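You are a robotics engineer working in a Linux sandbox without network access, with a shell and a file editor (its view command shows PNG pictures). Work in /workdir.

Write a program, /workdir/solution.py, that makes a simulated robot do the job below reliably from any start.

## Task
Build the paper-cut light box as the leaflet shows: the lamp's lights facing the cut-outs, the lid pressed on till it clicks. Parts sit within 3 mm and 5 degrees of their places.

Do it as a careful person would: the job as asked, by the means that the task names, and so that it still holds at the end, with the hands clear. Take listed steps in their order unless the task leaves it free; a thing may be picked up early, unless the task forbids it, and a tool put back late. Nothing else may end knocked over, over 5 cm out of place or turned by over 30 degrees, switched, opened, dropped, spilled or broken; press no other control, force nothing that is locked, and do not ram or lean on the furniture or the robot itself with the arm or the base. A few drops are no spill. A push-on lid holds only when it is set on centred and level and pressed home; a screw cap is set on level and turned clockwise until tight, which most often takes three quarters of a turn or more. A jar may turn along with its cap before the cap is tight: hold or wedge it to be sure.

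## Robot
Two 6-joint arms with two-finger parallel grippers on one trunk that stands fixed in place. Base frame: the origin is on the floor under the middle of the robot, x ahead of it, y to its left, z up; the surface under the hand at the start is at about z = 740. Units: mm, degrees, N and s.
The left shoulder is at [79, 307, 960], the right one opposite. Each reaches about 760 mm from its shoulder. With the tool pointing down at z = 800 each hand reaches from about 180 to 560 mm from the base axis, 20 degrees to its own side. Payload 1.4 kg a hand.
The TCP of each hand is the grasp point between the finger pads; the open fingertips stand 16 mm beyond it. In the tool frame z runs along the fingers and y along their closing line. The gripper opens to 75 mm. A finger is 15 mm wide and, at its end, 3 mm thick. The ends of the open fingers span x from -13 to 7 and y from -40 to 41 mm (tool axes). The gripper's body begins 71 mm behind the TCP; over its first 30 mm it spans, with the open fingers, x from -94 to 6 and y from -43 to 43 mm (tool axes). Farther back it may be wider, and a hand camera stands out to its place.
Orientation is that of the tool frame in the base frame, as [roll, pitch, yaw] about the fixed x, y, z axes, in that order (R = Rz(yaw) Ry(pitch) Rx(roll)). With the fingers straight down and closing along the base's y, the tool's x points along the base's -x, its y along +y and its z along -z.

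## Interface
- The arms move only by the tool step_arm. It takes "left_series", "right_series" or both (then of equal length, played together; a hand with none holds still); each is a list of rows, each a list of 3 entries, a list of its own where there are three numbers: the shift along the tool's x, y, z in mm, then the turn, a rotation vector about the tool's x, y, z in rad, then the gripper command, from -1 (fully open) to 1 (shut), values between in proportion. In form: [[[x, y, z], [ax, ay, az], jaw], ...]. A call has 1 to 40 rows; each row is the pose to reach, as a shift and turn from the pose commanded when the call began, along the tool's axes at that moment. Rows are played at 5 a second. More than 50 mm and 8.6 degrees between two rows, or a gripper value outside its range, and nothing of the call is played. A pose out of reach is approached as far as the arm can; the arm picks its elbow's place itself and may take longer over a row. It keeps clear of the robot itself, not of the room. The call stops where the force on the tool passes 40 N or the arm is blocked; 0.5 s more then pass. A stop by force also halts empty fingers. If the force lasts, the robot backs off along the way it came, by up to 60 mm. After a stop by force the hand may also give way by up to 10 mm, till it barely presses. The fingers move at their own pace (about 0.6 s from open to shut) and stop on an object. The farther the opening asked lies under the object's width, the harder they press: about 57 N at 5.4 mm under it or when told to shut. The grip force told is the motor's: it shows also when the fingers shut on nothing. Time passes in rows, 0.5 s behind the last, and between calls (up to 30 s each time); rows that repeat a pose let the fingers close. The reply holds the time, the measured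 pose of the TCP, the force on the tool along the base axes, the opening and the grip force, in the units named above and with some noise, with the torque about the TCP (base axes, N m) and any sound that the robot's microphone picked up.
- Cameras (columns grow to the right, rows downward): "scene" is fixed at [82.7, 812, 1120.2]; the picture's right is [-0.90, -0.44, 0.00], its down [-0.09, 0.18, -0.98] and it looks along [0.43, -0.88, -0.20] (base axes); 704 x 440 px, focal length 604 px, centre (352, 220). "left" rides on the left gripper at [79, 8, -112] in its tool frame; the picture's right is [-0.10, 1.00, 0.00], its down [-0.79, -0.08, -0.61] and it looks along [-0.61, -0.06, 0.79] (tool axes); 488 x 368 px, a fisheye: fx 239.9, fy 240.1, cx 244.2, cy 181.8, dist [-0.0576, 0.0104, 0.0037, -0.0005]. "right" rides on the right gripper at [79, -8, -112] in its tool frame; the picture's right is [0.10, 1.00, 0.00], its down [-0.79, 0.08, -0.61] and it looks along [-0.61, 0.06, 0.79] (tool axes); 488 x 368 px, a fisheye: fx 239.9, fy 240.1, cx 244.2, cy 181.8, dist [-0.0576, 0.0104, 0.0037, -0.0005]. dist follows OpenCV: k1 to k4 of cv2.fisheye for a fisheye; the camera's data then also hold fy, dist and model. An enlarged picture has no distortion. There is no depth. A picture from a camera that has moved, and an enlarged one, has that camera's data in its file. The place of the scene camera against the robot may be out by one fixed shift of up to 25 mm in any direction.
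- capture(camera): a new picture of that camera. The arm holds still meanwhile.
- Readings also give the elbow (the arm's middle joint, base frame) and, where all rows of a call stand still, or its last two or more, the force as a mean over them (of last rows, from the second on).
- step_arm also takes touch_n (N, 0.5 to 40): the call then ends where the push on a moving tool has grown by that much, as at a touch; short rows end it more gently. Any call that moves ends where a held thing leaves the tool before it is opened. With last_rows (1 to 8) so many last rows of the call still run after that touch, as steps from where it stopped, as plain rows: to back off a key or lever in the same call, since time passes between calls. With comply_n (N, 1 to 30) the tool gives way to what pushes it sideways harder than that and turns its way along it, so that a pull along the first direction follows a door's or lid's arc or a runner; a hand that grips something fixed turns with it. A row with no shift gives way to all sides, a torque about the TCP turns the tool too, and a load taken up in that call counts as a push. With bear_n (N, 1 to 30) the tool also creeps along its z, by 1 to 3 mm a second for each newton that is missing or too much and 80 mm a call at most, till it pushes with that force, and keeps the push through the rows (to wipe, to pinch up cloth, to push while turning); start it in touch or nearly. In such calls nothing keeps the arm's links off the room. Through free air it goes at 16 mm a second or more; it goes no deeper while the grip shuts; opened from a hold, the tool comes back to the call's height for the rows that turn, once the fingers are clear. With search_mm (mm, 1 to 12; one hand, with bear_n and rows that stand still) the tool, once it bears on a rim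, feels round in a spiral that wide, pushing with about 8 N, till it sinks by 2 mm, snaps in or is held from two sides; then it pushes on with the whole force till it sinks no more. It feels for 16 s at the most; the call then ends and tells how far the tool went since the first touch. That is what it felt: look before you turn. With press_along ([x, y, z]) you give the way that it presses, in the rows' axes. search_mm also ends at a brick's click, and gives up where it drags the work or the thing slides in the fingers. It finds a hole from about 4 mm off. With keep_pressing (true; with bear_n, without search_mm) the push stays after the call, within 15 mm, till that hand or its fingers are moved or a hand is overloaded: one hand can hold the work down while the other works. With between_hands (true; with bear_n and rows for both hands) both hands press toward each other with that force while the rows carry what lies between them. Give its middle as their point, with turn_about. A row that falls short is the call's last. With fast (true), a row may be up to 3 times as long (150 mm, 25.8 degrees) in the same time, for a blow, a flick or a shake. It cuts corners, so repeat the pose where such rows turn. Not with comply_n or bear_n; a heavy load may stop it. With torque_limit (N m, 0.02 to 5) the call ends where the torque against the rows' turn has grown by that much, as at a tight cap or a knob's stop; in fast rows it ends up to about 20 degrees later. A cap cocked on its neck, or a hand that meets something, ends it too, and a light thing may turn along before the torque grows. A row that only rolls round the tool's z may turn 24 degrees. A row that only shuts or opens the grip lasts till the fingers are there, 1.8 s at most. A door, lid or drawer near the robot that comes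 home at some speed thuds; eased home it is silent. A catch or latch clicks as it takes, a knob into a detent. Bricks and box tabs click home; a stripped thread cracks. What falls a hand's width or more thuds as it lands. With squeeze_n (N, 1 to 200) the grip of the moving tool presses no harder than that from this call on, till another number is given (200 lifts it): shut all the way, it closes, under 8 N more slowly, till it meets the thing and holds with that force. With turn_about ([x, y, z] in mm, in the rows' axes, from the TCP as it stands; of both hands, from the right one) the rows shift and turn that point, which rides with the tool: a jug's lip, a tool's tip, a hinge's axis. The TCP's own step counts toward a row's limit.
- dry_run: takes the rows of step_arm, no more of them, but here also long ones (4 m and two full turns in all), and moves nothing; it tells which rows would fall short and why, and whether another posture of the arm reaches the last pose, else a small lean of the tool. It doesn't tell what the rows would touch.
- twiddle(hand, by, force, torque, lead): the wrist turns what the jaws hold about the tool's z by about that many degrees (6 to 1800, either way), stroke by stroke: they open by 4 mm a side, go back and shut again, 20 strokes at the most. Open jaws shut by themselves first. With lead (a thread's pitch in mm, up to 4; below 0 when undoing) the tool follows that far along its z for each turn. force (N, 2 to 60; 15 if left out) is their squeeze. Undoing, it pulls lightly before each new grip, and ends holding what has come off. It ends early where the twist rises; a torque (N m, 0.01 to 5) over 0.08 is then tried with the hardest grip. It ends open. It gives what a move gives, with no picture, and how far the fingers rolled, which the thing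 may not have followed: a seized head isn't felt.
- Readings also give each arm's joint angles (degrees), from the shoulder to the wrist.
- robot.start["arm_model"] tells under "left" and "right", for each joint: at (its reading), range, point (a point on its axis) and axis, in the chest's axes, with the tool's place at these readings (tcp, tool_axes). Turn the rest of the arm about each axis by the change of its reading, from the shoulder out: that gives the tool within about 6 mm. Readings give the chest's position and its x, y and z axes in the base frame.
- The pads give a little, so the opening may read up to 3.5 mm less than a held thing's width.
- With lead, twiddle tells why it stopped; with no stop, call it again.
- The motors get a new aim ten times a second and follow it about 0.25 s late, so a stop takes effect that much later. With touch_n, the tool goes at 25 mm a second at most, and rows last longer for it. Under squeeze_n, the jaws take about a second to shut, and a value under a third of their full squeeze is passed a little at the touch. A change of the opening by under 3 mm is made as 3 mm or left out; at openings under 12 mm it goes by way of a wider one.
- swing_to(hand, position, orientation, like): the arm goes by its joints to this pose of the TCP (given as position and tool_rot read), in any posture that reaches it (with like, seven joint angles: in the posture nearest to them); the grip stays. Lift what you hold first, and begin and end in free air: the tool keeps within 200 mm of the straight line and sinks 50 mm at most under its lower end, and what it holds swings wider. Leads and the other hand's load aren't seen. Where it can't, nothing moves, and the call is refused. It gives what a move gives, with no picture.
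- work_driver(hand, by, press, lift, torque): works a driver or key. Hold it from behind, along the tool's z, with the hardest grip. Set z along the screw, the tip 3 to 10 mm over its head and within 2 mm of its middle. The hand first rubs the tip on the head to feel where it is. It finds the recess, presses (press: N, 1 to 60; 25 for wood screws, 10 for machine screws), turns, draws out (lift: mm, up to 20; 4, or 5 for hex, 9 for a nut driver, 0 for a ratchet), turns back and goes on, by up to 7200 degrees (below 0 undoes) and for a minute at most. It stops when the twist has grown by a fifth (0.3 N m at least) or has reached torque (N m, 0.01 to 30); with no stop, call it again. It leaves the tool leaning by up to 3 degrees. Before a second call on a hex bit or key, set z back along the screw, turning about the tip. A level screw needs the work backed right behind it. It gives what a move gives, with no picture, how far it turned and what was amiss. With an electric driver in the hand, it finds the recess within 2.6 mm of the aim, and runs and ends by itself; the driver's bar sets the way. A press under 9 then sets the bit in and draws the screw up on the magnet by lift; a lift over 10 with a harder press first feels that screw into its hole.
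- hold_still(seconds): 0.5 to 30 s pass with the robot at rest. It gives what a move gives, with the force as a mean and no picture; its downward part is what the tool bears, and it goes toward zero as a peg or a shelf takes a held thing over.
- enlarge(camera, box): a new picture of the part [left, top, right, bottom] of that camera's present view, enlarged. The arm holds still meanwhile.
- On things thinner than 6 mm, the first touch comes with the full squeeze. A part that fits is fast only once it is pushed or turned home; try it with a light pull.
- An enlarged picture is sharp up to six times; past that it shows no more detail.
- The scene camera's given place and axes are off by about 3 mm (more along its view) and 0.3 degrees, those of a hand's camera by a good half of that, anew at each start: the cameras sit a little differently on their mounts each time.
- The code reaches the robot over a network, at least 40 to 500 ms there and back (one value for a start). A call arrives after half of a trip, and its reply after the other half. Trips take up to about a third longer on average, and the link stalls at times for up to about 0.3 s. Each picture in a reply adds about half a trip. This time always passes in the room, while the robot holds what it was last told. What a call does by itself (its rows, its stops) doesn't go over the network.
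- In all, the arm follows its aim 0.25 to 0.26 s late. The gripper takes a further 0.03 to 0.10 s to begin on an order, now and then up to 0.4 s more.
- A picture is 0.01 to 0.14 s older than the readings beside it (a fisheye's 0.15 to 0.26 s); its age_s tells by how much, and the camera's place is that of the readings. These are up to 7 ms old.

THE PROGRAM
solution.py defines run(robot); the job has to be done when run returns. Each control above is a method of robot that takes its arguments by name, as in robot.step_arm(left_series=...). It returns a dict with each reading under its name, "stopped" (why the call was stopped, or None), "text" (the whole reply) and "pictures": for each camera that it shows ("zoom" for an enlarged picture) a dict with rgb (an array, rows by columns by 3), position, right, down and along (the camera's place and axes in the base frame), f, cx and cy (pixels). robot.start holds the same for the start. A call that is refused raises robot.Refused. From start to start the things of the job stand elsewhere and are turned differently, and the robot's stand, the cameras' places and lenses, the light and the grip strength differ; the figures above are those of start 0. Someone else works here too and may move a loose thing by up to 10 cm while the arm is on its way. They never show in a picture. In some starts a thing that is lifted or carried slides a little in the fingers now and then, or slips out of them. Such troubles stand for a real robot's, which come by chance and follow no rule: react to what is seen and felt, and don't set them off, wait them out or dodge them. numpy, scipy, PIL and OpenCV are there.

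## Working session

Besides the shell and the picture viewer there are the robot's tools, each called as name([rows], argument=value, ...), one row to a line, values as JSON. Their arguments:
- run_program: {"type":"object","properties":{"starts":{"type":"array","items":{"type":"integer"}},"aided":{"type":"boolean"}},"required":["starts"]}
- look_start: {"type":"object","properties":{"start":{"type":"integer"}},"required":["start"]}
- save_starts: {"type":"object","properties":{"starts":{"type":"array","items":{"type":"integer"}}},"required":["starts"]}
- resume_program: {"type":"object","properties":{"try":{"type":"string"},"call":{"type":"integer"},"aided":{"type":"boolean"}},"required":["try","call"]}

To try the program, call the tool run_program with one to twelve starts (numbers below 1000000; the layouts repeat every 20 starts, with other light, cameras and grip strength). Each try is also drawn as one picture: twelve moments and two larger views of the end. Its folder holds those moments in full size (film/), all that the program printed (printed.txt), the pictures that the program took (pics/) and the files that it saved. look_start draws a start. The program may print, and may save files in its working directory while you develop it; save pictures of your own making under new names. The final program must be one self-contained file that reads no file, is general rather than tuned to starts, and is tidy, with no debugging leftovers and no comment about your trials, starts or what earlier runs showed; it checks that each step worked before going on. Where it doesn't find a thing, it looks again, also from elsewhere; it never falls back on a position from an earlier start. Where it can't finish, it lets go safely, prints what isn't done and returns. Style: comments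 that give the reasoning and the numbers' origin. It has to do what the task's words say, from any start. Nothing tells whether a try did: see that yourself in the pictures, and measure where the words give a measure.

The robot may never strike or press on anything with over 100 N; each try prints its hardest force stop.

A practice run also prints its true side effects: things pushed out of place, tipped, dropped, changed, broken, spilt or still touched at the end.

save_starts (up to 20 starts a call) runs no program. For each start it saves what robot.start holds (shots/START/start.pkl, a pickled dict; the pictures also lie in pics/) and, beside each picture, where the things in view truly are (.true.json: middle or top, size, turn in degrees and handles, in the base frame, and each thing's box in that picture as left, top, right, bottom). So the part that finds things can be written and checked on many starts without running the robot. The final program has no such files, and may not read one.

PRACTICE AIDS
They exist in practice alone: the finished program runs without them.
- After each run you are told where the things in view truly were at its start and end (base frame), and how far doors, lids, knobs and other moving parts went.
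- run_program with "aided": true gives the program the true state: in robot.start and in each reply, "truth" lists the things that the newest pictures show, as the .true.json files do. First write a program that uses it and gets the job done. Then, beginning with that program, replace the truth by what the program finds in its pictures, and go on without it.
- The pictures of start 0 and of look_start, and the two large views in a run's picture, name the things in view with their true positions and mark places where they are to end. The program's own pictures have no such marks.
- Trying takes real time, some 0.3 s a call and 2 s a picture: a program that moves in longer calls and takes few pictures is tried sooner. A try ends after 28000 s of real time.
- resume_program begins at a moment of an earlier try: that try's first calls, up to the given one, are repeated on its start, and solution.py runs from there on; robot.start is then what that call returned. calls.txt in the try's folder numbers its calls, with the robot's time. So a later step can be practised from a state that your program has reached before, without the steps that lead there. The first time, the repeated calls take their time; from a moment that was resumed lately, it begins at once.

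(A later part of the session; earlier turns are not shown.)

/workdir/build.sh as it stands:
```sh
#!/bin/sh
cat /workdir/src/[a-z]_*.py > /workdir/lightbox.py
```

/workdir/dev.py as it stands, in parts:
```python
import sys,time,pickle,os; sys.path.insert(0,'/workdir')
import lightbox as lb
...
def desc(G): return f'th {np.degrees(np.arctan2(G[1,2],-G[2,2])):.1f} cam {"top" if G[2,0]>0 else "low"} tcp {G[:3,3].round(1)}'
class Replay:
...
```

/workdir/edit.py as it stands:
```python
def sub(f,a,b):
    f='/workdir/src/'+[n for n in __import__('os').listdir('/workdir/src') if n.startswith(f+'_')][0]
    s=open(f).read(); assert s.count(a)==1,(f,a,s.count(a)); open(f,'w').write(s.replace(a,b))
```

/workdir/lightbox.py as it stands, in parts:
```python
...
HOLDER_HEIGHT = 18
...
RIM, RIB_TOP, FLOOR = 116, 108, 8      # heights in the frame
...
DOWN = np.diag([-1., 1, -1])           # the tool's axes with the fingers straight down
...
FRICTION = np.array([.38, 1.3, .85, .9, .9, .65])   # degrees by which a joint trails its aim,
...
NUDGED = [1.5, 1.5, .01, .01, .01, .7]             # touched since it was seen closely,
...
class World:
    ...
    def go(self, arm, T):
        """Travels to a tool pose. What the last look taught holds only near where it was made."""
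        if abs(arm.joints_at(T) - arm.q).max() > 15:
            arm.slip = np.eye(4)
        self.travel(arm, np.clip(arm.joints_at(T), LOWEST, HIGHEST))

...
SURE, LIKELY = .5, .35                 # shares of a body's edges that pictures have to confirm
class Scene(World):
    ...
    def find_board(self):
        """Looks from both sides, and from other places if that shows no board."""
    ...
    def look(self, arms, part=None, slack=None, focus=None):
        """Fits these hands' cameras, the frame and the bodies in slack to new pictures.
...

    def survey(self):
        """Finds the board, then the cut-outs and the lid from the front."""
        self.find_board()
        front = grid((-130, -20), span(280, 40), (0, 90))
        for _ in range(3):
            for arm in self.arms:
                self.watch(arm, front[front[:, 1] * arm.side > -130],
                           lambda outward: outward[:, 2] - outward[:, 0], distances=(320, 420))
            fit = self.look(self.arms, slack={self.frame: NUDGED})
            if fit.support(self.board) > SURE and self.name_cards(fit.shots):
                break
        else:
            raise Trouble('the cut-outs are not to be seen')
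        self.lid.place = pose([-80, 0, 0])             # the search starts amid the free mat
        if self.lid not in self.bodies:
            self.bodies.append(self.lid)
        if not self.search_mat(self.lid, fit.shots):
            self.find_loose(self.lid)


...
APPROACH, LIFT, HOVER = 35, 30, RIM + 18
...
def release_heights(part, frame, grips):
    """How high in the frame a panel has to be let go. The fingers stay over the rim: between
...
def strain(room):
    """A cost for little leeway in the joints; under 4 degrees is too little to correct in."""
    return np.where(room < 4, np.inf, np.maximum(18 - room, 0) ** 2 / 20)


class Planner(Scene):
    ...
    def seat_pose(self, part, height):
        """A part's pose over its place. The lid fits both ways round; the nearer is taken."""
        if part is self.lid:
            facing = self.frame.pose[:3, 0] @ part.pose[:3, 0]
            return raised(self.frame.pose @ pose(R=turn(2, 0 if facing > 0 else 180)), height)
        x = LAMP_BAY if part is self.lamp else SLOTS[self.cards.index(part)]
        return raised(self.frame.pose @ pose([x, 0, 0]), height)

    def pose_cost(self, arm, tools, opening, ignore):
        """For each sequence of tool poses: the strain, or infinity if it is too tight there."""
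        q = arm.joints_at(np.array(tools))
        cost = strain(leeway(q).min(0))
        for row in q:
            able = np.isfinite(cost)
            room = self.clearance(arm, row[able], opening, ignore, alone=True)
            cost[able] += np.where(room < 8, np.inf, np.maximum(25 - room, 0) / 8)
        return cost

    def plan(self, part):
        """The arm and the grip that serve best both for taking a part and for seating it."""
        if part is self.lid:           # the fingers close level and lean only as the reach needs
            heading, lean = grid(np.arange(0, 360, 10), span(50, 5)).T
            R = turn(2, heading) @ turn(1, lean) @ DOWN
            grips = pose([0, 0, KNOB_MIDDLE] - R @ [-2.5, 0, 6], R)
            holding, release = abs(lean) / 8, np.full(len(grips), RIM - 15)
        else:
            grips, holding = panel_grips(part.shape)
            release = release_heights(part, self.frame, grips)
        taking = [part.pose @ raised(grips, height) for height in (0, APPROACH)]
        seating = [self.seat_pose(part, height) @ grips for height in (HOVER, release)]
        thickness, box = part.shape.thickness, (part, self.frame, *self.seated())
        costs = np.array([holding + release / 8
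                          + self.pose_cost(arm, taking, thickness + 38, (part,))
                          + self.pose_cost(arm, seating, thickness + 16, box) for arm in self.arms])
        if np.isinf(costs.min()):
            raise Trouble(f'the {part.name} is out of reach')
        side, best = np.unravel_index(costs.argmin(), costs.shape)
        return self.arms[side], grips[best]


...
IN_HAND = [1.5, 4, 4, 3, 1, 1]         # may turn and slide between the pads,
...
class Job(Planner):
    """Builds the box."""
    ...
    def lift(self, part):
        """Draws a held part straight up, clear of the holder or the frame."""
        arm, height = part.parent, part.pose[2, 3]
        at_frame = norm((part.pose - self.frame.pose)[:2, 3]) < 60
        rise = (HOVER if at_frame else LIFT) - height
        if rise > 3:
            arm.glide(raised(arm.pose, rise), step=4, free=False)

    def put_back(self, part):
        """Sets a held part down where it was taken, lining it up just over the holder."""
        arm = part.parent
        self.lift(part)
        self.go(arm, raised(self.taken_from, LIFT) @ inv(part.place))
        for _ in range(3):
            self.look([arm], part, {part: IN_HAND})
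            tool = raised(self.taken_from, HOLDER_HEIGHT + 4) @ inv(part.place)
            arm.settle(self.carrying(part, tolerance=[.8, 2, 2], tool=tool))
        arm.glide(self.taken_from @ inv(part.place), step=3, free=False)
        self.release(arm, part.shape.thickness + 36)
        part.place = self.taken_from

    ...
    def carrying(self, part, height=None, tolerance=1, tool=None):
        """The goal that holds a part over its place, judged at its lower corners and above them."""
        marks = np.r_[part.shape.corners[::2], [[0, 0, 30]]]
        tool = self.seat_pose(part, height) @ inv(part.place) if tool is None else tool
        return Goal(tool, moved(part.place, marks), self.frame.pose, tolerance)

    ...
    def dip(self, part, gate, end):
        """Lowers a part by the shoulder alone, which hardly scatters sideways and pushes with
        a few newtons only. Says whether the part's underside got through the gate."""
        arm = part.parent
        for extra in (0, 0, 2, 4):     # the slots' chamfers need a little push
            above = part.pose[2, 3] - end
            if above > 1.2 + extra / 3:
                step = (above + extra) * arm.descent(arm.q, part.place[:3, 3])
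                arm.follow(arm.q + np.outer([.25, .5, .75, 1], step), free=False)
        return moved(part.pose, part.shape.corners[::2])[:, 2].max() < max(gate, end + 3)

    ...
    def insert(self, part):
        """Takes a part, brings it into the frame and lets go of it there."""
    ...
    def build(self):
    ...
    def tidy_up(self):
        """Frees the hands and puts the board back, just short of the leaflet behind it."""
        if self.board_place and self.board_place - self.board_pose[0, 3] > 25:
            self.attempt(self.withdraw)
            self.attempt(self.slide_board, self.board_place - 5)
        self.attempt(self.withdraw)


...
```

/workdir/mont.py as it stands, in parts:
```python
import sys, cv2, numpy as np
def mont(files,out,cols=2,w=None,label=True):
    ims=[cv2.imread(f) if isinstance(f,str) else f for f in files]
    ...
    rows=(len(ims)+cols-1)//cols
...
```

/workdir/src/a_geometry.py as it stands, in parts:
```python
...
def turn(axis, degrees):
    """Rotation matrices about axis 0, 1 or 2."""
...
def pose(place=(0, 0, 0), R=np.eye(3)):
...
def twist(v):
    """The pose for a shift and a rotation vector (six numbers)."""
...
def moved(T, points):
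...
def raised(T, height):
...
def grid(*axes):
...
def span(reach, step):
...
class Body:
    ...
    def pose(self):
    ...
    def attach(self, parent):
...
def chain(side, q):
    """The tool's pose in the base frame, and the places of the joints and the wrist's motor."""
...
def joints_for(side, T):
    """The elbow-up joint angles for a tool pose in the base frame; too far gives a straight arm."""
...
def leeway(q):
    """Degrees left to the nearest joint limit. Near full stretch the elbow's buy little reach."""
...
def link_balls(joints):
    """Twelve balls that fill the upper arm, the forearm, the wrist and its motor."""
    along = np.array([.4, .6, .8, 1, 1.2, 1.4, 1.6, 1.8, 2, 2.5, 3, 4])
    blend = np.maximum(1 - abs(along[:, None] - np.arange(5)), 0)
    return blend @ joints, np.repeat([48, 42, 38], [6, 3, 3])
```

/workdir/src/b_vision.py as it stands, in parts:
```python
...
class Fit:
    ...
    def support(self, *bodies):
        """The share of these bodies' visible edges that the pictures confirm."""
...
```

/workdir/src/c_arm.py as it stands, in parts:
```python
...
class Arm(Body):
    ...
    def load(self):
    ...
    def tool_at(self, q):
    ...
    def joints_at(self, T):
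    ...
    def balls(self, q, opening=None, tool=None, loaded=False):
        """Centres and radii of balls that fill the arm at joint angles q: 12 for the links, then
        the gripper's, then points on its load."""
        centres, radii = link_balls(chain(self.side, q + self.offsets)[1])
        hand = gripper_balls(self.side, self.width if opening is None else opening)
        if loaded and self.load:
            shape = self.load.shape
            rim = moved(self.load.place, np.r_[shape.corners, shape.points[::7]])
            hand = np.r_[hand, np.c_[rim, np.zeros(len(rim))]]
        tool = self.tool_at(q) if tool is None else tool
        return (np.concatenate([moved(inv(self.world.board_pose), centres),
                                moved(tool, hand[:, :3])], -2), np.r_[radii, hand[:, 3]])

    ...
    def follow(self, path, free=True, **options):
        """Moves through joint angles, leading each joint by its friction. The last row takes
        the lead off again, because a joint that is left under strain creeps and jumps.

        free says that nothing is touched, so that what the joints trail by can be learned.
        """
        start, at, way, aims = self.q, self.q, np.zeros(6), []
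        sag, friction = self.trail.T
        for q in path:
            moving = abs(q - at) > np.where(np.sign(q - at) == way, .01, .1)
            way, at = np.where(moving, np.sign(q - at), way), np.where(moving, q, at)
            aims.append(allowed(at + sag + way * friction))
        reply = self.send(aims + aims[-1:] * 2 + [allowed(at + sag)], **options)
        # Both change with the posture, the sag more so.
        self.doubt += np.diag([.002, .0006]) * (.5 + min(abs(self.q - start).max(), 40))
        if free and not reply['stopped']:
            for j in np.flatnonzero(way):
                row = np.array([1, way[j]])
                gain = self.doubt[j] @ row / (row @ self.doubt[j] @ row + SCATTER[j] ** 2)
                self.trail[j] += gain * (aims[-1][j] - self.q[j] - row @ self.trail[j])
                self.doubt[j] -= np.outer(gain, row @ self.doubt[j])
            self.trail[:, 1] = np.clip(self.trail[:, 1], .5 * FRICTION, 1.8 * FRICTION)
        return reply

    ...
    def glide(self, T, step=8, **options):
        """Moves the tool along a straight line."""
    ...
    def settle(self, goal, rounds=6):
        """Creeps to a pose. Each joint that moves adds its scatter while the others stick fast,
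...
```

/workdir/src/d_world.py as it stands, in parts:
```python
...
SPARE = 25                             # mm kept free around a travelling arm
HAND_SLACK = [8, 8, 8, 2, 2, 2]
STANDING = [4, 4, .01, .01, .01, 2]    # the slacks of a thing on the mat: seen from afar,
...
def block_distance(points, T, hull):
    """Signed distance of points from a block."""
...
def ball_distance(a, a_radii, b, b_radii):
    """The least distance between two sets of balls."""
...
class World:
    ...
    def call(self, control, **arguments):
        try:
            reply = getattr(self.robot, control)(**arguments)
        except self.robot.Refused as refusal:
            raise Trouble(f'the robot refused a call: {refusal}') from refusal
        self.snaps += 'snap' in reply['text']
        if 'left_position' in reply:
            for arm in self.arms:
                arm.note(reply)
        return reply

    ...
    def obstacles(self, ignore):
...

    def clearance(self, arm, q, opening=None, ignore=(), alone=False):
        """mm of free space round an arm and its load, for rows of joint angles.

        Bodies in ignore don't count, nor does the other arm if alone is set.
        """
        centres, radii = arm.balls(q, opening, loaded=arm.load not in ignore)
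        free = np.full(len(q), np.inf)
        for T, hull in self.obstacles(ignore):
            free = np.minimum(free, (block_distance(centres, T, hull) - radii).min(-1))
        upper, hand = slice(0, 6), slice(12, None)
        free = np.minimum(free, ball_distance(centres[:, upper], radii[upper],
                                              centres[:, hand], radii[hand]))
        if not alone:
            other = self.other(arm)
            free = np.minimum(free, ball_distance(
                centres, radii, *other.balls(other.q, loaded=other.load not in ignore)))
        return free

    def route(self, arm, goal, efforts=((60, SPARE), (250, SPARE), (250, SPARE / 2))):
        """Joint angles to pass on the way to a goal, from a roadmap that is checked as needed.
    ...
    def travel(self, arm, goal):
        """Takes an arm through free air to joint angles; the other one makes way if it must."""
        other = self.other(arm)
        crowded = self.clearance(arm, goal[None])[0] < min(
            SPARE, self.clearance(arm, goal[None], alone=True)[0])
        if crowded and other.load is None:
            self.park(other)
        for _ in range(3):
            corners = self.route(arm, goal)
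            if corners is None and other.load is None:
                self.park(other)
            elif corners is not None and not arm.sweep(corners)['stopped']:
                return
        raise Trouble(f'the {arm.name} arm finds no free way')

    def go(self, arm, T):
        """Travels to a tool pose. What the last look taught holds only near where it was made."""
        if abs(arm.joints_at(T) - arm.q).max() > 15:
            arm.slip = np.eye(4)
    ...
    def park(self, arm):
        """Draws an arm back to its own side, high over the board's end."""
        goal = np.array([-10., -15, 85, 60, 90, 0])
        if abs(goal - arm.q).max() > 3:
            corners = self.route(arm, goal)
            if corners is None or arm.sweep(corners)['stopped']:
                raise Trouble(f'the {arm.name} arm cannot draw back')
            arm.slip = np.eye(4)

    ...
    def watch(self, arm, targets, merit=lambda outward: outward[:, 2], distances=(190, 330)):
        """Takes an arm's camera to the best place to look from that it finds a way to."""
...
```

```bash
cd /workdir && cat > /tmp/e1.py <<'E'
import sys; sys.path.insert(0,'/workdir')
from edit import sub
sub('a','''    """Twelve balls that fill the upper arm, the forearm, the wrist and its motor."""
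    along = np.array([.4, .6, .8, 1, 1.2, 1.4, 1.6, 1.8, 2, 2.5, 3, 4])
    blend = np.maximum(1 - abs(along[:, None] - np.arange(5)), 0)
    return blend @ joints, np.repeat([48, 42, 38], [6, 3, 3])''',
'''    """Thirteen balls that fill the shoulder, upper arm, forearm, wrist and the wrist's motor."""
    along = np.array([0, .4, .6, .8, 1, 1.2, 1.4, 1.6, 1.8, 2, 2.5, 3, 4])
    blend = np.maximum(1 - abs(along[:, None] - np.arange(5)), 0)
    return blend @ joints, np.repeat([55, 48, 42, 38], [1, 6, 3, 3])''')
sub('c','12 for the links','13 for the links')
sub('c','''            self.trail[:, 1] = np.clip(self.trail[:, 1], .5 * FRICTION, 1.8 * FRICTION)
''','''            # Trailing by more than this is no longer sag or friction: something is in the way.
            self.trail[:, 0] = np.clip(self.trail[:, 0], -4, 4)
            self.trail[:, 1] = np.clip(self.trail[:, 1], .5 * FRICTION, 1.8 * FRICTION)
''')
sub('d','''HAND_SLACK = [8''','''GUARD = 20                             # mm more between the arms, or the robot cuts a move short
PARKED = np.array([-10., -15, 85, 60, 90, 0])      # high over the board's end on the arm's side
HAND_SLACK = [8''')
sub('d','''        self.snaps += 'snap' in reply['text']
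''','''        self.snaps += 'snap' in reply['text']
        if 'out of reach' in reply['text']:            # the rest of the rows were left out
            reply['stopped'] = 'out of reach'
''')
sub('d','''ignore=(), alone=False):''','''ignore=(), parked=False):''')
sub('d','''        Bodies in ignore don't count, nor does the other arm if alone is set.
''','''        Bodies in ignore don't count. parked supposes that the other arm has made way.
''')
sub('d','''        upper, hand = slice(0, 6), slice(12, None)
        free = np.minimum(free, ball_distance(centres[:, upper], radii[upper],
                                              centres[:, hand], radii[hand]))
        if not alone:
            other = self.other(arm)
            free = np.minimum(free, ball_distance(
                centres, radii, *other.balls(other.q, loaded=other.load not in ignore)))
        return free
''','''        upper, hand, other = slice(0, 7), slice(13, None), self.other(arm)
        own = ball_distance(centres[:, upper], radii[upper], centres[:, hand], radii[hand])
        others = other.balls(PARKED if parked else other.q, loaded=other.load not in ignore)
        return np.min([free, own, ball_distance(centres, radii, *others) - GUARD], axis=0)
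''')
sub('d','alone=True)[0])','parked=True)[0])')
sub('d','''        """Draws an arm back to its own side, high over the board's end."""
        goal = np.array([-10., -15, 85, 60, 90, 0])
        if abs(goal - arm.q).max() > 3:
            corners = self.route(arm, goal)
''','''        if abs(PARKED - arm.q).max() > 3:
            corners = self.route(arm, PARKED)
''')
sub('f','alone=True','parked=True')
sub('f','''        cost = strain(leeway(q).min(0))
''','''        # Swung far inward, an arm leaves the other one no room to look on.
        cost = strain(leeway(q).min(0)) + np.maximum(q[..., 0].max(0) - 50, 0) / 4
''')
sub('f','''            holding, release = abs(lean) / 8, np.full(len(grips), RIM - 15)
''','''            # The hand's camera has to stand out past the plate to see the frame below it.
            eyes = moved(grips, [self.arms[0].mount[:3, 3] * [1, 0, 1]])[:, 0]
            overhang = (abs(eyes) - part.shape.hull[1])[:, :2].max(1)
            holding = abs(lean) / 8 + np.maximum(45 - overhang, 0) / 6
            release = np.full(len(grips), RIM - 15)
''')
sub('f','the fingers close level and lean only as the reach needs','the fingers close level on the knob')
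sub('g','''        self.lift(part)
        self.go(arm, raised(self.taken_from, LIFT) @ inv(part.place))
        for _ in range(3):
            self.look([arm], part, {part: IN_HAND})
            tool = raised(self.taken_from, HOLDER_HEIGHT + 4) @ inv(part.place)
            arm.settle(self.carrying(part, tolerance=[.8, 2, 2], tool=tool))
        arm.glide(self.taken_from @ inv(part.place), step=3, free=False)
''','''        for _ in range(3):
            self.lift(part)
            self.go(arm, raised(self.taken_from, LIFT) @ inv(part.place))
            for _ in range(3):
                self.look([arm], part, {part: IN_HAND})
                tool = raised(self.taken_from, HOLDER_HEIGHT + 4) @ inv(part.place)
                arm.settle(self.carrying(part, tolerance=[.8, 2, 2], tool=tool))
            arm.glide(self.taken_from @ inv(part.place), step=3, free=False)
            if part.pose[2, 3] < HOLDER_HEIGHT / 2:
                break
''')
sub('g','''        for extra in (0, 0, 2, 4):     # the slots' chamfers need a little push
            above = part.pose[2, 3] - end
            if above > 1.2 + extra / 3:
''','''        for extra in (0, 0, 2, 4, 7):  # the chamfers need a little push: 0.5 N for each mm
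            above = part.pose[2, 3] - end
            if above > 1.2 + extra / 4:
''')
sub('e','''    def survey(self):
        """Finds the board, then the cut-outs and the lid from the front."""
        self.find_board()
        front = grid((-130, -20), span(280, 40), (0, 90))
        for _ in range(3):
            for arm in self.arms:
                self.watch(arm, front[front[:, 1] * arm.side > -130],
                           lambda outward: outward[:, 2] - outward[:, 0], distances=(320, 420))
            fit = self.look(self.arms, slack={self.frame: NUDGED})
            if fit.support''','''    def overview(self):
        """Looks over the mat from the front, with each hand over its own half."""
        front = grid((-130, -20), span(280, 40), (0, 90))
        for arm in self.arms:
            self.watch(arm, front[front[:, 1] * arm.side > -130],
                       lambda outward: outward[:, 2] - outward[:, 0], distances=(320, 420))
        return self.look(self.arms, slack={self.frame: NUDGED})

    def survey(self):
        """Finds the board, then the cut-outs and the lid."""
        self.find_board()
        for _ in range(3):
            fit = self.overview()
            if fit.support''')
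sub('g','''                    fit = self.look(self.arms, slack={self.frame: NUDGED})
                    if fit.support(self.board) < LIKELY:
                        self.find_board()
''','''                    if self.board_place and self.overview().support(self.board) < LIKELY:
                        self.find_board()
''')
E
python /tmp/e1.py && ./build.sh && cat > t8.py <<'E'
from dev import *
for b,yaw in (((420,-75),0),((420,125),40),((320,-25),-40),((370,25),80),((370,75),-12),((370,-75),-37)):
    j=Job(Replay('runs/008_start0/log.pkl')); j.bodies=[j.board,j.frame,j.lamp,*j.cards,j.lid]; j.lid.place=pose([-80,0,0],turn(2,yaw))
    j.board_pose=pose([*b,748]); t=time.time(); print(b)
    for p in j.cards+[j.lamp,j.lid]:
        arm,G=j.plan(p)
        print('  ',arm.name[0],desc(G),leeway(arm.joints_at(p.pose@G)).round(),arm.joints_at(p.pose@G)[0].round(),arm.joints_at(j.seat_pose(p,HOVER)@G).round(),release_heights(p,j.frame,G[None])[0].round()-8,moved(G,[arm.mount[:3,3]])[0].round() if p is j.lid else '')
        p.place=j.seat_pose(p,FLOOR); p.attach(j.frame)
E
python t8.py
```

```text
(420, -75)
   r th 40.0 cam top tcp [ -0.  -20.3 103.3] 22.0 -23.0 [  9.  25.  88.  59.  51. 102.] 24.0 
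   l th -68.0 cam low tcp [ -0.  -15.2  97. ] 18.0 6.0 [ 32.  34.  82.  11.  38. -31.] 26.0 
   r th 40.0 cam top tcp [ -0.  -20.3 103.3] 30.0 -31.0 [  9.  31.  79.  62.  51. 102.] 24.0 
   l th -68.0 cam low tcp [-0.   4.8 97. ] 20.0 1.0 [ 29.  37.  76.  17.  36. -34.] 26.0 
   l th -68.0 cam low tcp [-0.   4.8 97. ] 20.0 1.0 [ 28.  40.  71.  20.  35. -35.] 26.0 
   r th 28.0 cam top tcp [ 0.  12.5 98.1] 16.0 -12.0 [ 15.  46.  50.  77.  63. 107.] 30.0 
   r th 0.0 cam low tcp [-4.   0.  34.6] 30.0 39.0 [28. 44. 57. 65. 97. 28.] 70.0 [-109.   -8.  123.]
(420, 125)
   r th 68.0 cam low tcp [ 0.  -4.8 97. ] 22.0 9.0 [ 36.  35.  81.   8.  42. -27.] 26.0 
   l th -36.0 cam top tcp [ -0.   -0.6 103.9] 28.0 -34.0 [ 6. 28. 82. 66. 54. 97.] 24.0 
   r th 68.0 cam low tcp [ 0.  -4.8 97. ] 17.0 12.0 [ 34.  40.  73.  13.  40. -29.] 26.0 
   l th -24.0 cam top tcp [ -0.  -43.5 100.6] 18.0 -14.0 [ 15.  37.  63.  74.  67. 106.] 28.0 
   l th -36.0 cam top tcp [ -0.  -10.6 103.9] 23.0 -25.0 [ 7. 38. 66. 71. 54. 98.] 24.0 
   r th 72.0 cam low tcp [ 0.   4.8 93.9] 17.0 7.0 [ 32.  50.  59.  12.  36. -26.] 30.0 
   l th 7.6 cam low tcp [-3.4 -2.  34.6] 15.0 33.0 [ 23.  40.  65.  67. 102.  52.] 70.0 [-99. -49. 123.]
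(320, -25)
   r th 36.0 cam low tcp [ 0.   0.6 98.9] 25.0 -2.0 [ 37.  12.  94.  51.  62. -47.] 28.0 
   l th -20.0 cam low tcp [  0.    5.5 101. ] 14.0 25.0 [ 46.  32.  63.  71.  76. -43.] 28.0 
   r th 36.0 cam low tcp [ -0.  -19.4  98.9] 14.0 -11.0 [ 32.  15.  90.  54.  60. -52.] 28.0 
   l th -60.0 cam low tcp [-0.   3.9 94. ] 20.0 -4.0 [ 32.  15. 104.  19.  42. -39.] 30.0 
   l th -60.0 cam low tcp [-0.  -6.1 94. ] 21.0 -3.0 [ 32.  18.  99.  20.  43. -39.] 30.0 
   r th 48.0 cam low tcp [ 0.  -1.9 94.7] 18.0 -7.0 [ 27.  20.  88.  45.  48. -53.] 32.0 
   l th -33.3 cam low tcp [-1.9  5.2 33. ] 25.0 53.0 [ 42.  21.  98.  29.  74. -24.] 70.0 [-39. 130.  79.]
(370, 25)
   r th 60.0 cam low tcp [ 0.  -3.9 94. ] 19.0 -4.0 [ 31.  17. 101.  21.  42. -40.] 30.0 
   l th -36.0 cam low tcp [-0.  -0.6 98.9] 18.0 -3.0 [ 32.  25.  77.  58.  60. -53.] 28.0 
   r th 60.0 cam low tcp [ 0.   6.1 94. ] 16.0 -4.0 [ 30.  23.  93.  24.  41. -41.] 30.0 
   l th -52.0 cam low tcp [-0.  -7.4 95.9] 18.0 -6.0 [ 26.  24.  85.  42.  45. -52.] 30.0 
   l th -36.0 cam low tcp [-0.  -0.6 98.9] 25.0 -2.0 [ 29.  34.  63.  64.  59. -56.] 28.0 
   r th 68.0 cam low tcp [ 0.   5.2 95. ] 16.0 -4.0 [ 26.  29.  89.  16.  33. -38.] 28.0 
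   r th 10.3 cam low tcp [-3.8 -2.2 34.3] 35.0 52.0 [42. 42. 62. 57. 94. 11.] 70.0 [-97. -66. 113.]
(370, 75)
   r th 68.0 cam low tcp [ 0.  -4.8 97. ] 20.0 1.0 [ 35.  20. 103.   2.  40. -28.] 26.0 
   l th -40.0 cam top tcp [  0.   30.3 103.3] 26.0 -38.0 [  9.  17.  99.  56.  51. 101.] 24.0 
   r th 72.0 cam low tcp [  0.  -15.2  95.9] 15.0 -3.0 [ 31.  23. 102.  -3.  35. -27.] 28.0 
   l th -32.0 cam top tcp [ 0.  28.5 99.6] 21.0 -21.0 [ 11.  23.  88.  63.  59. 103.] 28.0 
   l th -40.0 cam top tcp [  0.   30.3 103.3] 26.0 -28.0 [  8.  25.  88.  60.  50. 100.] 24.0 
   r th 68.0 cam low tcp [ 0.  -4.8 95. ] 20.0 1.0 [ 30.  33.  84.  12.  37. -33.] 28.0 
   l th -25.0 cam low tcp [ 0.   4.8 33.9] 23.0 39.0 [ 27.  30.  82.  57.  68. -60.] 70.0 [  7. 125. 102.]
(370, -75)
   r th 40.0 cam top tcp [ -0.  -30.3 103.3] 25.0 -27.0 [  9.  14. 103.  55.  51. 102.] 24.0 
   l th -36.0 cam low tcp [ 0.   9.4 98.9] 17.0 20.0 [ 41.  37.  58.  60.  64. -43.] 28.0 
   r th 40.0 cam top tcp [ -0.  -30.3 103.3] 26.0 -38.0 [  9.  20.  96.  58.  51. 101.] 24.0 
   l th -68.0 cam low tcp [-0.   4.8 97. ] 20.0 1.0 [ 32.  27.  93.   8.  38. -31.] 26.0 
   l th -68.0 cam low tcp [-0.   4.8 97. ] 20.0 1.0 [ 31.  29.  89.  10.  37. -32.] 26.0 
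   r th 36.0 cam low tcp [ 0.   0.6 96.9] 18.0 -8.0 [ 22.  33.  63.  68.  57. -63.] 30.0 
   r th 25.0 cam low tcp [-0.  -4.8 33.9] 19.0 43.0 [ 27.  30.  82.  57.  68. -60.] 70.0 [   8. -124.  103.]
```

```bash
cd /workdir && cp -r src src_old6 && cp wrapper.py solution.py
```

```text
(no output)
```

run_program(starts=[300,313,315,307,309,310,311,312,314,316,318,319], aided=true)

```text
start 300: the program ran to its end; ended at 147 s after 30 calls; force stops 0; side effects: none; picture: runs/019_start300/film.png
truly, at the start (base frame, mm): snowman cut-out middle [490.0, -300.0, 798.0], turned -90.0 degrees; fir tree cut-out middle [380.0, 150.0, 798.0], turned -90.0 degrees; village cut-out middle [380.0, -300.0, 798.0], turned -90.0 degrees; mountain cut-out middle [570.0, 150.0, 798.0], turned -90.0 degrees; night sky cut-out middle [475.0, 150.0, 798.0], turned -90.0 degrees; battery lamp panel middle [585.0, -300.0, 797.0], turned -90.0 degrees; light box lid middle [384.0, -117.0, 767.0], turned 53.0 degrees
truly, at the end (base frame, mm): snowman cut-out middle [490.0, -300.0, 798.0], turned -90.0 degrees; fir tree cut-out middle [380.0, 150.0, 798.0], turned -90.0 degrees; village cut-out middle [380.0, -300.0, 798.0], turned -90.0 degrees; mountain cut-out middle [570.0, 150.0, 798.0], turned -90.0 degrees; night sky cut-out middle [475.0, 150.0, 798.0], turned -90.0 degrees; battery lamp panel middle [585.0, -300.0, 797.0], turned -90.0 degrees; light box lid middle [384.0, -117.0, 767.0], turned 53.0 degrees
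Trying again, because the left camera finds no place to look from.
Trying again, because the left camera finds no place to look from.
Trying again, because the left camera finds no place to look from.
Trying again, because the left camera finds no place to look from.
Not fitted: cut-out, cut-out, cut-out, cut-out, cut-out, lamp, lid, because the left camera finds no place to look from.
END time 250 calls 30
fails 0 big 0

start 313: the program ran to its end; ended at 148 s after 30 calls; force stops 0; side effects: none; picture: runs/019_start313/film.png
truly, at the start (base frame, mm): snowman cut-out middle [390.0, -200.0, 798.0], turned -90.0 degrees; fir tree cut-out middle [280.0, 250.0, 798.0], turned -90.0 degrees; village cut-out middle [280.0, -200.0, 798.0], turned -90.0 degrees; mountain cut-out middle [470.0, 250.0, 798.0], turned -90.0 degrees; night sky cut-out middle [375.0, 250.0, 798.0], turned -90.0 degrees; battery lamp panel middle [485.0, -200.0, 797.0], turned -90.0 degrees; light box lid middle [290.0, 25.0, 767.0], turned -90.0 degrees; light box frame middle [430.0, 25.0, 806.0], turned -90.0 degrees; light box board middle [370.0, 25.0, 753.0], turned -90.0 degrees; light box leaflet middle [659.0, 60.0, 873.0], turned -85.0 degrees
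truly, at the end (base frame, mm): snowman cut-out middle [390.0, -200.0, 798.0], turned -90.0 degrees; fir tree cut-out middle [280.0, 250.0, 798.0], turned -90.0 degrees; village cut-out middle [280.0, -200.0, 798.0], turned -90.0 degrees; mountain cut-out middle [470.0, 250.0, 798.0], turned -90.0 degrees; night sky cut-out middle [375.0, 250.0, 798.0], turned -90.0 degrees; battery lamp panel middle [485.0, -200.0, 797.0], turned -90.0 degrees; light box lid middle [290.0, 25.0, 767.0], turned -90.0 degrees
Trying again, because the left camera finds no place to look from.
Trying again, because the left camera finds no place to look from.
Trying again, because the left camera finds no place to look from.
Trying again, because the left camera finds no place to look from.
Not fitted: cut-out, cut-out, cut-out, cut-out, cut-out, lamp, lid, because the left camera finds no place to look from.
END time 252 calls 30
fails 0 big 0

start 315: the program ran to its end; ended at 147 s after 30 calls; force stops 0; side effects: none; picture: runs/019_start315/film.png
truly, at the start (base frame, mm): snowman cut-out middle [540.0, -300.0, 798.0], turned -90.0 degrees; fir tree cut-out middle [430.0, 150.0, 798.0], turned -90.0 degrees; village cut-out middle [430.0, -300.0, 798.0], turned -90.0 degrees; mountain cut-out middle [620.0, 150.0, 798.0], turned -90.0 degrees; night sky cut-out middle [525.0, 150.0, 798.0], turned -90.0 degrees; battery lamp panel middle [635.0, -300.0, 797.0], turned -90.0 degrees; light box lid middle [410.0, -50.0, 767.0], turned -103.0 degrees
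truly, at the end (base frame, mm): snowman cut-out middle [540.0, -300.0, 798.0], turned -90.0 degrees; fir tree cut-out middle [430.0, 150.0, 798.0], turned -90.0 degrees; village cut-out middle [430.0, -300.0, 798.0], turned -90.0 degrees; mountain cut-out middle [620.0, 150.0, 798.0], turned -90.0 degrees; night sky cut-out middle [525.0, 150.0, 798.0], turned -90.0 degrees; battery lamp panel middle [635.0, -300.0, 797.0], turned -90.0 degrees; light box lid middle [410.0, -50.0, 767.0], turned -103.0 degrees
Trying again, because the left camera finds no place to look from.
Trying again, because the left camera finds no place to look from.
Trying again, because the left camera finds no place to look from.
Trying again, because the left camera finds no place to look from.
Not fitted: cut-out, cut-out, cut-out, cut-out, cut-out, lamp, lid, because the left camera finds no place to look from.
END time 239 calls 30
fails 0 big 0

start 307: the program ran to its end; ended at 143 s after 30 calls; force stops 0; side effects: none; picture: runs/019_start307/film.png
truly, at the start (base frame, mm): snowman cut-out middle [390.0, -150.0, 798.0], turned -90.0 degrees; fir tree cut-out middle [280.0, 300.0, 798.0], turned -90.0 degrees; village cut-out middle [280.0, -150.0, 798.0], turned -90.0 degrees; mountain cut-out middle [470.0, 300.0, 798.0], turned -90.0 degrees; night sky cut-out middle [375.0, 300.0, 798.0], turned -90.0 degrees; battery lamp panel middle [485.0, -150.0, 797.0], turned -90.0 degrees; light box lid middle [269.0, 87.0, 767.0], turned 57.0 degrees; light box frame middle [430.0, 75.0, 806.0], turned -90.0 degrees; light box board middle [370.0, 75.0, 753.0], turned -90.0 degrees; light box leaflet middle [681.0, 79.0, 873.0], turned -101.0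 degrees
truly, at the end (base frame, mm): snowman cut-out middle [390.0, -150.0, 798.0], turned -90.0 degrees; fir tree cut-out middle [280.0, 300.0, 798.0], turned -90.0 degrees; village cut-out middle [280.0, -150.0, 798.0], turned -90.0 degrees; mountain cut-out middle [470.0, 300.0, 798.0], turned -90.0 degrees; night sky cut-out middle [375.0, 300.0, 798.0], turned -90.0 degrees; battery lamp panel middle [485.0, -150.0, 797.0], turned -90.0 degrees; light box lid middle [269.0, 87.0, 767.0], turned 57.0 degrees
Trying again, because the left camera finds no place to look from.
Trying again, because the left camera finds no place to look from.
Trying again, because the left camera finds no place to look from.
Trying again, because the left camera finds no place to look from.
Not fitted: cut-out, cut-out, cut-out, cut-out, cut-out, lamp, lid, because the left camera finds no place to look from.
END time 234 calls 30
fails 0 big 0

start 309: the program ran to its end; ended at 143 s after 30 calls; force stops 0; side effects: none; picture: runs/019_start309/film.png
truly, at the start (base frame, mm): snowman cut-out middle [390.0, -200.0, 798.0], turned -90.0 degrees; fir tree cut-out middle [280.0, 250.0, 798.0], turned -90.0 degrees; village cut-out middle [280.0, -200.0, 798.0], turned -90.0 degrees; mountain cut-out middle [470.0, 250.0, 798.0], turned -90.0 degrees; night sky cut-out middle [375.0, 250.0, 798.0], turned -90.0 degrees; battery lamp panel middle [485.0, -200.0, 797.0], turned -90.0 degrees; light box lid middle [290.0, 25.0, 767.0], turned -90.0 degrees; light box frame middle [430.0, 25.0, 806.0], turned -90.0 degrees; light box board middle [370.0, 25.0, 753.0], turned -90.0 degrees; light box leaflet middle [681.0, -65.0, 873.0], turned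 -87.0 degrees
truly, at the end (base frame, mm): snowman cut-out middle [390.0, -200.0, 798.0], turned -90.0 degrees; fir tree cut-out middle [280.0, 250.0, 798.0], turned -90.0 degrees; village cut-out middle [280.0, -200.0, 798.0], turned -90.0 degrees; mountain cut-out middle [470.0, 250.0, 798.0], turned -90.0 degrees; night sky cut-out middle [375.0, 250.0, 798.0], turned -90.0 degrees; battery lamp panel middle [485.0, -200.0, 797.0], turned -90.0 degrees; light box lid middle [290.0, 25.0, 767.0], turned -90.0 degrees
Trying again, because the left camera finds no place to look from.
Trying again, because the left camera finds no place to look from.
Trying again, because the left camera finds no place to look from.
Trying again, because the left camera finds no place to look from.
Not fitted: cut-out, cut-out, cut-out, cut-out, cut-out, lamp, lid, because the left camera finds no place to look from.
END time 249 calls 30
fails 0 big 0

start 310: the program ran to its end; ended at 141 s after 30 calls; force stops 0; side effects: none; picture: runs/019_start310/film.png
truly, at the start (base frame, mm): snowman cut-out middle [340.0, -250.0, 798.0], turned -90.0 degrees; fir tree cut-out middle [230.0, 200.0, 798.0], turned -90.0 degrees; village cut-out middle [230.0, -250.0, 798.0], turned -90.0 degrees; mountain cut-out middle [420.0, 200.0, 798.0], turned -90.0 degrees; night sky cut-out middle [325.0, 200.0, 798.0], turned -90.0 degrees; battery lamp panel middle [435.0, -250.0, 797.0], turned -90.0 degrees; light box lid middle [240.0, -25.0, 767.0], turned -90.0 degrees; light box frame middle [380.0, -25.0, 806.0], turned -90.0 degrees; light box board middle [320.0, -25.0, 753.0], turned -90.0 degrees; light box leaflet middle [630.0, -91.0, 873.0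], turned -86.0 degrees
truly, at the end (base frame, mm): snowman cut-out middle [340.0, -250.0, 798.0], turned -90.0 degrees; fir tree cut-out middle [230.0, 200.0, 798.0], turned -90.0 degrees; village cut-out middle [230.0, -250.0, 798.0], turned -90.0 degrees; mountain cut-out middle [420.0, 200.0, 798.0], turned -90.0 degrees; night sky cut-out middle [325.0, 200.0, 798.0], turned -90.0 degrees; battery lamp panel middle [435.0, -250.0, 797.0], turned -90.0 degrees; light box lid middle [240.0, -25.0, 767.0], turned -90.0 degrees
Trying again, because the left camera finds no place to look from.
Trying again, because the left camera finds no place to look from.
Trying again, because the left camera finds no place to look from.
Trying again, because the left camera finds no place to look from.
Not fitted: cut-out, cut-out, cut-out, cut-out, cut-out, lamp, lid, because the left camera finds no place to look from.
END time 239 calls 30
fails 0 big 0

start 311: the program ran to its end; ended at 142 s after 30 calls; force stops 0; side effects: none; picture: runs/019_start311/film.png
truly, at the start (base frame, mm): snowman cut-out middle [390.0, -200.0, 798.0], turned -90.0 degrees; fir tree cut-out middle [280.0, 250.0, 798.0], turned -90.0 degrees; village cut-out middle [280.0, -200.0, 798.0], turned -90.0 degrees; mountain cut-out middle [470.0, 250.0, 798.0], turned -90.0 degrees; night sky cut-out middle [375.0, 250.0, 798.0], turned -90.0 degrees; battery lamp panel middle [485.0, -200.0, 797.0], turned -90.0 degrees; light box lid middle [290.0, 25.0, 767.0], turned -90.0 degrees; light box frame middle [430.0, 25.0, 806.0], turned -90.0 degrees; light box board middle [370.0, 25.0, 753.0], turned -90.0 degrees; light box leaflet middle [681.0, -46.0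, 873.0], turned -83.0 degrees
truly, at the end (base frame, mm): snowman cut-out middle [390.0, -200.0, 798.0], turned -90.0 degrees; fir tree cut-out middle [280.0, 250.0, 798.0], turned -90.0 degrees; village cut-out middle [280.0, -200.0, 798.0], turned -90.0 degrees; mountain cut-out middle [470.0, 250.0, 798.0], turned -90.0 degrees; night sky cut-out middle [375.0, 250.0, 798.0], turned -90.0 degrees; battery lamp panel middle [485.0, -200.0, 797.0], turned -90.0 degrees; light box lid middle [290.0, 25.0, 767.0], turned -90.0 degrees
Trying again, because the left camera finds no place to look from.
Trying again, because the left camera finds no place to look from.
Trying again, because the left camera finds no place to look from.
Trying again, because the left camera finds no place to look from.
Not fitted: cut-out, cut-out, cut-out, cut-out, cut-out, lamp, lid, because the left camera finds no place to look from.
END time 234 calls 30
fails 0 big 0

start 312: the program ran to its end; ended at 142 s after 30 calls; force stops 0; side effects: none; picture: runs/019_start312/film.png
truly, at the start (base frame, mm): snowman cut-out middle [390.0, -250.0, 798.0], turned -90.0 degrees; fir tree cut-out middle [280.0, 200.0, 798.0], turned -90.0 degrees; village cut-out middle [280.0, -250.0, 798.0], turned -90.0 degrees; mountain cut-out middle [470.0, 200.0, 798.0], turned -90.0 degrees; night sky cut-out middle [375.0, 200.0, 798.0], turned -90.0 degrees; battery lamp panel middle [485.0, -250.0, 797.0], turned -90.0 degrees; light box lid middle [296.0, 29.0, 767.0], turned -76.0 degrees; light box frame middle [430.0, -25.0, 806.0], turned -90.0 degrees; light box board middle [370.0, -25.0, 753.0], turned -90.0 degrees; light box leaflet middle [637.0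, 80.0, 873.0], turned -89.0 degrees
truly, at the end (base frame, mm): snowman cut-out middle [390.0, -250.0, 798.0], turned -90.0 degrees; fir tree cut-out middle [280.0, 200.0, 798.0], turned -90.0 degrees; village cut-out middle [280.0, -250.0, 798.0], turned -90.0 degrees; mountain cut-out middle [470.0, 200.0, 798.0], turned -90.0 degrees; night sky cut-out middle [375.0, 200.0, 798.0], turned -90.0 degrees; battery lamp panel middle [485.0, -250.0, 797.0], turned -90.0 degrees; light box lid middle [296.0, 29.0, 767.0], turned -76.0 degrees
Trying again, because the left camera finds no place to look from.
Trying again, because the left camera finds no place to look from.
Trying again, because the left camera finds no place to look from.
Trying again, because the left camera finds no place to look from.
Not fitted: cut-out, cut-out, cut-out, cut-out, cut-out, lamp, lid, because the left camera finds no place to look from.
END time 243 calls 30
fails 0 big 0

start 314: the program ran to its end; ended at 147 s after 30 calls; force stops 0; side effects: none; picture: runs/019_start314/film.png
truly, at the start (base frame, mm): snowman cut-out middle [440.0, -100.0, 798.0], turned -90.0 degrees; fir tree cut-out middle [330.0, 350.0, 798.0], turned -90.0 degrees; village cut-out middle [330.0, -100.0, 798.0], turned -90.0 degrees; mountain cut-out middle [520.0, 350.0, 798.0], turned -90.0 degrees; night sky cut-out middle [425.0, 350.0, 798.0], turned -90.0 degrees; battery lamp panel middle [535.0, -100.0, 797.0], turned -90.0 degrees; light box lid middle [299.0, 163.0, 767.0], turned -83.0 degrees
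truly, at the end (base frame, mm): snowman cut-out middle [440.0, -100.0, 798.0], turned -90.0 degrees; fir tree cut-out middle [330.0, 350.0, 798.0], turned -90.0 degrees; village cut-out middle [330.0, -100.0, 798.0], turned -90.0 degrees; mountain cut-out middle [520.0, 350.0, 798.0], turned -90.0 degrees; night sky cut-out middle [425.0, 350.0, 798.0], turned -90.0 degrees; battery lamp panel middle [535.0, -100.0, 797.0], turned -90.0 degrees; light box lid middle [299.0, 163.0, 767.0], turned -83.0 degrees
Trying again, because the left camera finds no place to look from.
Trying again, because the left camera finds no place to look from.
Trying again, because the left camera finds no place to look from.
Trying again, because the left camera finds no place to look from.
Not fitted: cut-out, cut-out, cut-out, cut-out, cut-out, lamp, lid, because the left camera finds no place to look from.
END time 235 calls 30
fails 0 big 0

start 316: the program ran to its end; ended at 148 s after 30 calls; force stops 0; side effects: none; picture: runs/019_start316/film.png
truly, at the start (base frame, mm): snowman cut-out middle [490.0, -200.0, 798.0], turned -90.0 degrees; fir tree cut-out middle [380.0, 250.0, 798.0], turned -90.0 degrees; village cut-out middle [380.0, -200.0, 798.0], turned -90.0 degrees; mountain cut-out middle [570.0, 250.0, 798.0], turned -90.0 degrees; night sky cut-out middle [475.0, 250.0, 798.0], turned -90.0 degrees; battery lamp panel middle [585.0, -200.0, 797.0], turned -90.0 degrees; light box lid middle [374.0, 33.0, 767.0], turned -80.0 degrees
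truly, at the end (base frame, mm): snowman cut-out middle [490.0, -200.0, 798.0], turned -90.0 degrees; fir tree cut-out middle [380.0, 250.0, 798.0], turned -90.0 degrees; village cut-out middle [380.0, -200.0, 798.0], turned -90.0 degrees; mountain cut-out middle [570.0, 250.0, 798.0], turned -90.0 degrees; night sky cut-out middle [475.0, 250.0, 798.0], turned -90.0 degrees; battery lamp panel middle [585.0, -200.0, 797.0], turned -90.0 degrees; light box lid middle [374.0, 33.0, 767.0], turned -80.0 degrees
Trying again, because the left camera finds no place to look from.
Trying again, because the left camera finds no place to look from.
Trying again, because the left camera finds no place to look from.
Trying again, because the left camera finds no place to look from.
Not fitted: cut-out, cut-out, cut-out, cut-out, cut-out, lamp, lid, because the left camera finds no place to look from.
END time 242 calls 30
fails 0 big 0

start 318: the program ran to its end; ended at 144 s after 30 calls; force stops 0; side effects: none; picture: runs/019_start318/film.png
truly, at the start (base frame, mm): snowman cut-out middle [390.0, -200.0, 798.0], turned -90.0 degrees; fir tree cut-out middle [280.0, 250.0, 798.0], turned -90.0 degrees; village cut-out middle [280.0, -200.0, 798.0], turned -90.0 degrees; mountain cut-out middle [470.0, 250.0, 798.0], turned -90.0 degrees; night sky cut-out middle [375.0, 250.0, 798.0], turned -90.0 degrees; battery lamp panel middle [485.0, -200.0, 797.0], turned -90.0 degrees; light box lid middle [278.0, 59.0, 767.0], turned -144.0 degrees; light box frame middle [430.0, 25.0, 806.0], turned -90.0 degrees; light box board middle [370.0, 25.0, 753.0], turned -90.0 degrees
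truly, at the end (base frame, mm): snowman cut-out middle [390.0, -200.0, 798.0], turned -90.0 degrees; fir tree cut-out middle [280.0, 250.0, 798.0], turned -90.0 degrees; village cut-out middle [280.0, -200.0, 798.0], turned -90.0 degrees; mountain cut-out middle [470.0, 250.0, 798.0], turned -90.0 degrees; night sky cut-out middle [375.0, 250.0, 798.0], turned -90.0 degrees; battery lamp panel middle [485.0, -200.0, 797.0], turned -90.0 degrees; light box lid middle [278.0, 59.0, 767.0], turned -144.0 degrees
Trying again, because the left camera finds no place to look from.
Trying again, because the left camera finds no place to look from.
Trying again, because the left camera finds no place to look from.
Trying again, because the left camera finds no place to look from.
Not fitted: cut-out, cut-out, cut-out, cut-out, cut-out, lamp, lid, because the left camera finds no place to look from.
END time 233 calls 30
fails 0 big 0

start 319: the program ran to its end; ended at 140 s after 30 calls; force stops 0; side effects: none; picture: runs/019_start319/film.png
truly, at the start (base frame, mm): snowman cut-out middle [390.0, -300.0, 798.0], turned -90.0 degrees; fir tree cut-out middle [280.0, 150.0, 798.0], turned -90.0 degrees; village cut-out middle [280.0, -300.0, 798.0], turned -90.0 degrees; mountain cut-out middle [470.0, 150.0, 798.0], turned -90.0 degrees; night sky cut-out middle [375.0, 150.0, 798.0], turned -90.0 degrees; battery lamp panel middle [485.0, -300.0, 797.0], turned -90.0 degrees; light box lid middle [275.0, -119.0, 767.0], turned -98.0 degrees; light box frame middle [430.0, -75.0, 806.0], turned -90.0 degrees; light box board middle [370.0, -75.0, 753.0], turned -90.0 degrees
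truly, at the end (base frame, mm): snowman cut-out middle [390.0, -300.0, 798.0], turned -90.0 degrees; fir tree cut-out middle [280.0, 150.0, 798.0], turned -90.0 degrees; village cut-out middle [280.0, -300.0, 798.0], turned -90.0 degrees; mountain cut-out middle [470.0, 150.0, 798.0], turned -90.0 degrees; night sky cut-out middle [375.0, 150.0, 798.0], turned -90.0 degrees; battery lamp panel middle [485.0, -300.0, 797.0], turned -90.0 degrees; light box lid middle [275.0, -119.0, 767.0], turned -98.0 degrees
Trying again, because the left camera finds no place to look from.
Trying again, because the left camera finds no place to look from.
Trying again, because the left camera finds no place to look from.
Trying again, because the left camera finds no place to look from.
Not fitted: cut-out, cut-out, cut-out, cut-out, cut-out, lamp, lid, because the left camera finds no place to look from.
END time 242 calls 30
fails 0 big 0
```

```bash
cd /workdir && cat > /tmp/e2.py <<'E'
import sys; sys.path.insert(0,'/workdir')
from edit import sub
sub('d','''        for T, hull in self.obstacles(ignore):
            free = np.minimum(free, (block_distance(centres, T, hull) - radii).min(-1))
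''','''        for T, hull in self.obstacles(ignore):         # the shoulder's ball stays where it is
            free = np.minimum(free, (block_distance(centres[:, 1:], T, hull) - radii[1:]).min(-1))
''')
E
python /tmp/e2.py && ./build.sh && cat > dry.py <<'E'
# kinematic dry run of the whole job with perfect, blind looks
from dev import *
class Fake:
    class Refused(Exception): pass
    def __init__(s):
        s.start=pickle.load(open('shots/0/start.pkl','rb')); s.n=0
        s.q={n:np.delete(s.start[n+'_joint angles'],2) for n in('left','right')}; s.w={'left':75.,'right':75.}; s.snap=False
    def step_arm(s,**k):
        s.n+=1
        for n,side in(('left',1),('right',-1)):
            if n+'_series' in k:
                r=k[n+'_series'][-1]; s.q[n]=joints_for(side,chain(side,s.q[n])[0]@twist(np.r_[r[0],np.degrees(r[1])])); s.w[n]=max((1-r[2])*37.5,s.thick*.8)
        o={'stopped':None,'text':'snap' if s.snap else ''}
        for n,side in(('left',1),('right',-1)):
            T=chain(side,s.q[n])[0]; o[n+'_joint angles']=np.insert(s.q[n],2,0); o[n+'_position']=T[:3,3]; o[n+'_tool_rot']=Rotation.from_matrix(T[:3,:3]).as_euler('xyz',degrees=True); o[n+'_gripper_width']=s.w[n]
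        return o
class F:
    shots=[]; seen=collections.defaultdict(lambda:200) if (collections:=__import__('collections')) else 0
    def support(s,*b): return .8
def dry(b,lid,seed=0):
    r=Fake(); r.thick=0; j=Job(r); j.random=np.random.default_rng(seed); j.board_pose=pose([*b,748])
    for a in j.arms: a.place=a.tool_at(a.q)
    j.look=lambda *a,**k:F()
    def fb():
        for arm in j.arms: j.go(arm,inv(j.board_pose)@pose([330,190*arm.side,1030],turn(2,-15*arm.side)@turn(1,-15)@DOWN))
    j.find_board=fb; j.name_cards=lambda s:True
    def sm(body,shots): body.place=lid; return True
    j.search_mat=sm
    clasp=j.clasp
    def cl(arm,part): r.thick=part.shape.thickness; clasp(arm,part)
    j.clasp=cl
    def pl(l): j.clicked=True; return True
    j.press_lid=pl
    route=j.route; bad=[0]
    def ro(*a,**k):
        o=route(*a,**k); bad[0]+=o is None; return o
    j.route=ro
    t=time.time()
    try: j.build(); j.tidy_up()
    except Trouble as e: print('TROUBLE',e)
    print(b,'fitted',len(j.fitted),'calls',r.n,'no route',bad[0],f'{time.time()-t:.0f}s',flush=True)
B=[(470,-75),(420,-25),(420,75),(520,75),(470,75),(370,-25),(520,25),(370,75),(420,25),(370,25),(320,-25),(420,125),(520,-75),(470,25),(370,-75)]
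if __name__=='__main__':
    rg=np.random.default_rng(int(sys.argv[1]))
    for b in B[int(sys.argv[1])%2::2]: dry(b,pose([rg.uniform(-110,-75),rg.uniform(-80,80),0],turn(2,rg.uniform(-60,60))),int(sys.argv[1]))
E
(timeout 560 python dry.py 0 > /tmp/d0.txt 2>&1 & timeout 560 python dry.py 1 > /tmp/d1.txt 2>&1; wait); cat /tmp/d0.txt /tmp/d1.txt
```

```text
(470, -75) fitted 7 calls 164 no route 0 14s
(420, 75) fitted 7 calls 120 no route 0 12s
(470, 75) fitted 7 calls 164 no route 0 11s
(520, 25) fitted 7 calls 180 no route 0 13s
(420, 25) fitted 7 calls 122 no route 0 11s
(320, -25) fitted 7 calls 125 no route 0 10s
(520, -75) fitted 7 calls 174 no route 0 14s
(370, -75) fitted 7 calls 122 no route 0 11s
(420, -25) fitted 7 calls 120 no route 0 16s
(520, 75) fitted 7 calls 180 no route 0 11s
(370, -25) fitted 7 calls 119 no route 0 10s
(370, 75) fitted 7 calls 120 no route 0 11s
(370, 25) fitted 7 calls 120 no route 0 13s
(420, 125) fitted 7 calls 118 no route 0 12s
(470, 25) fitted 7 calls 166 no route 0 10s
```

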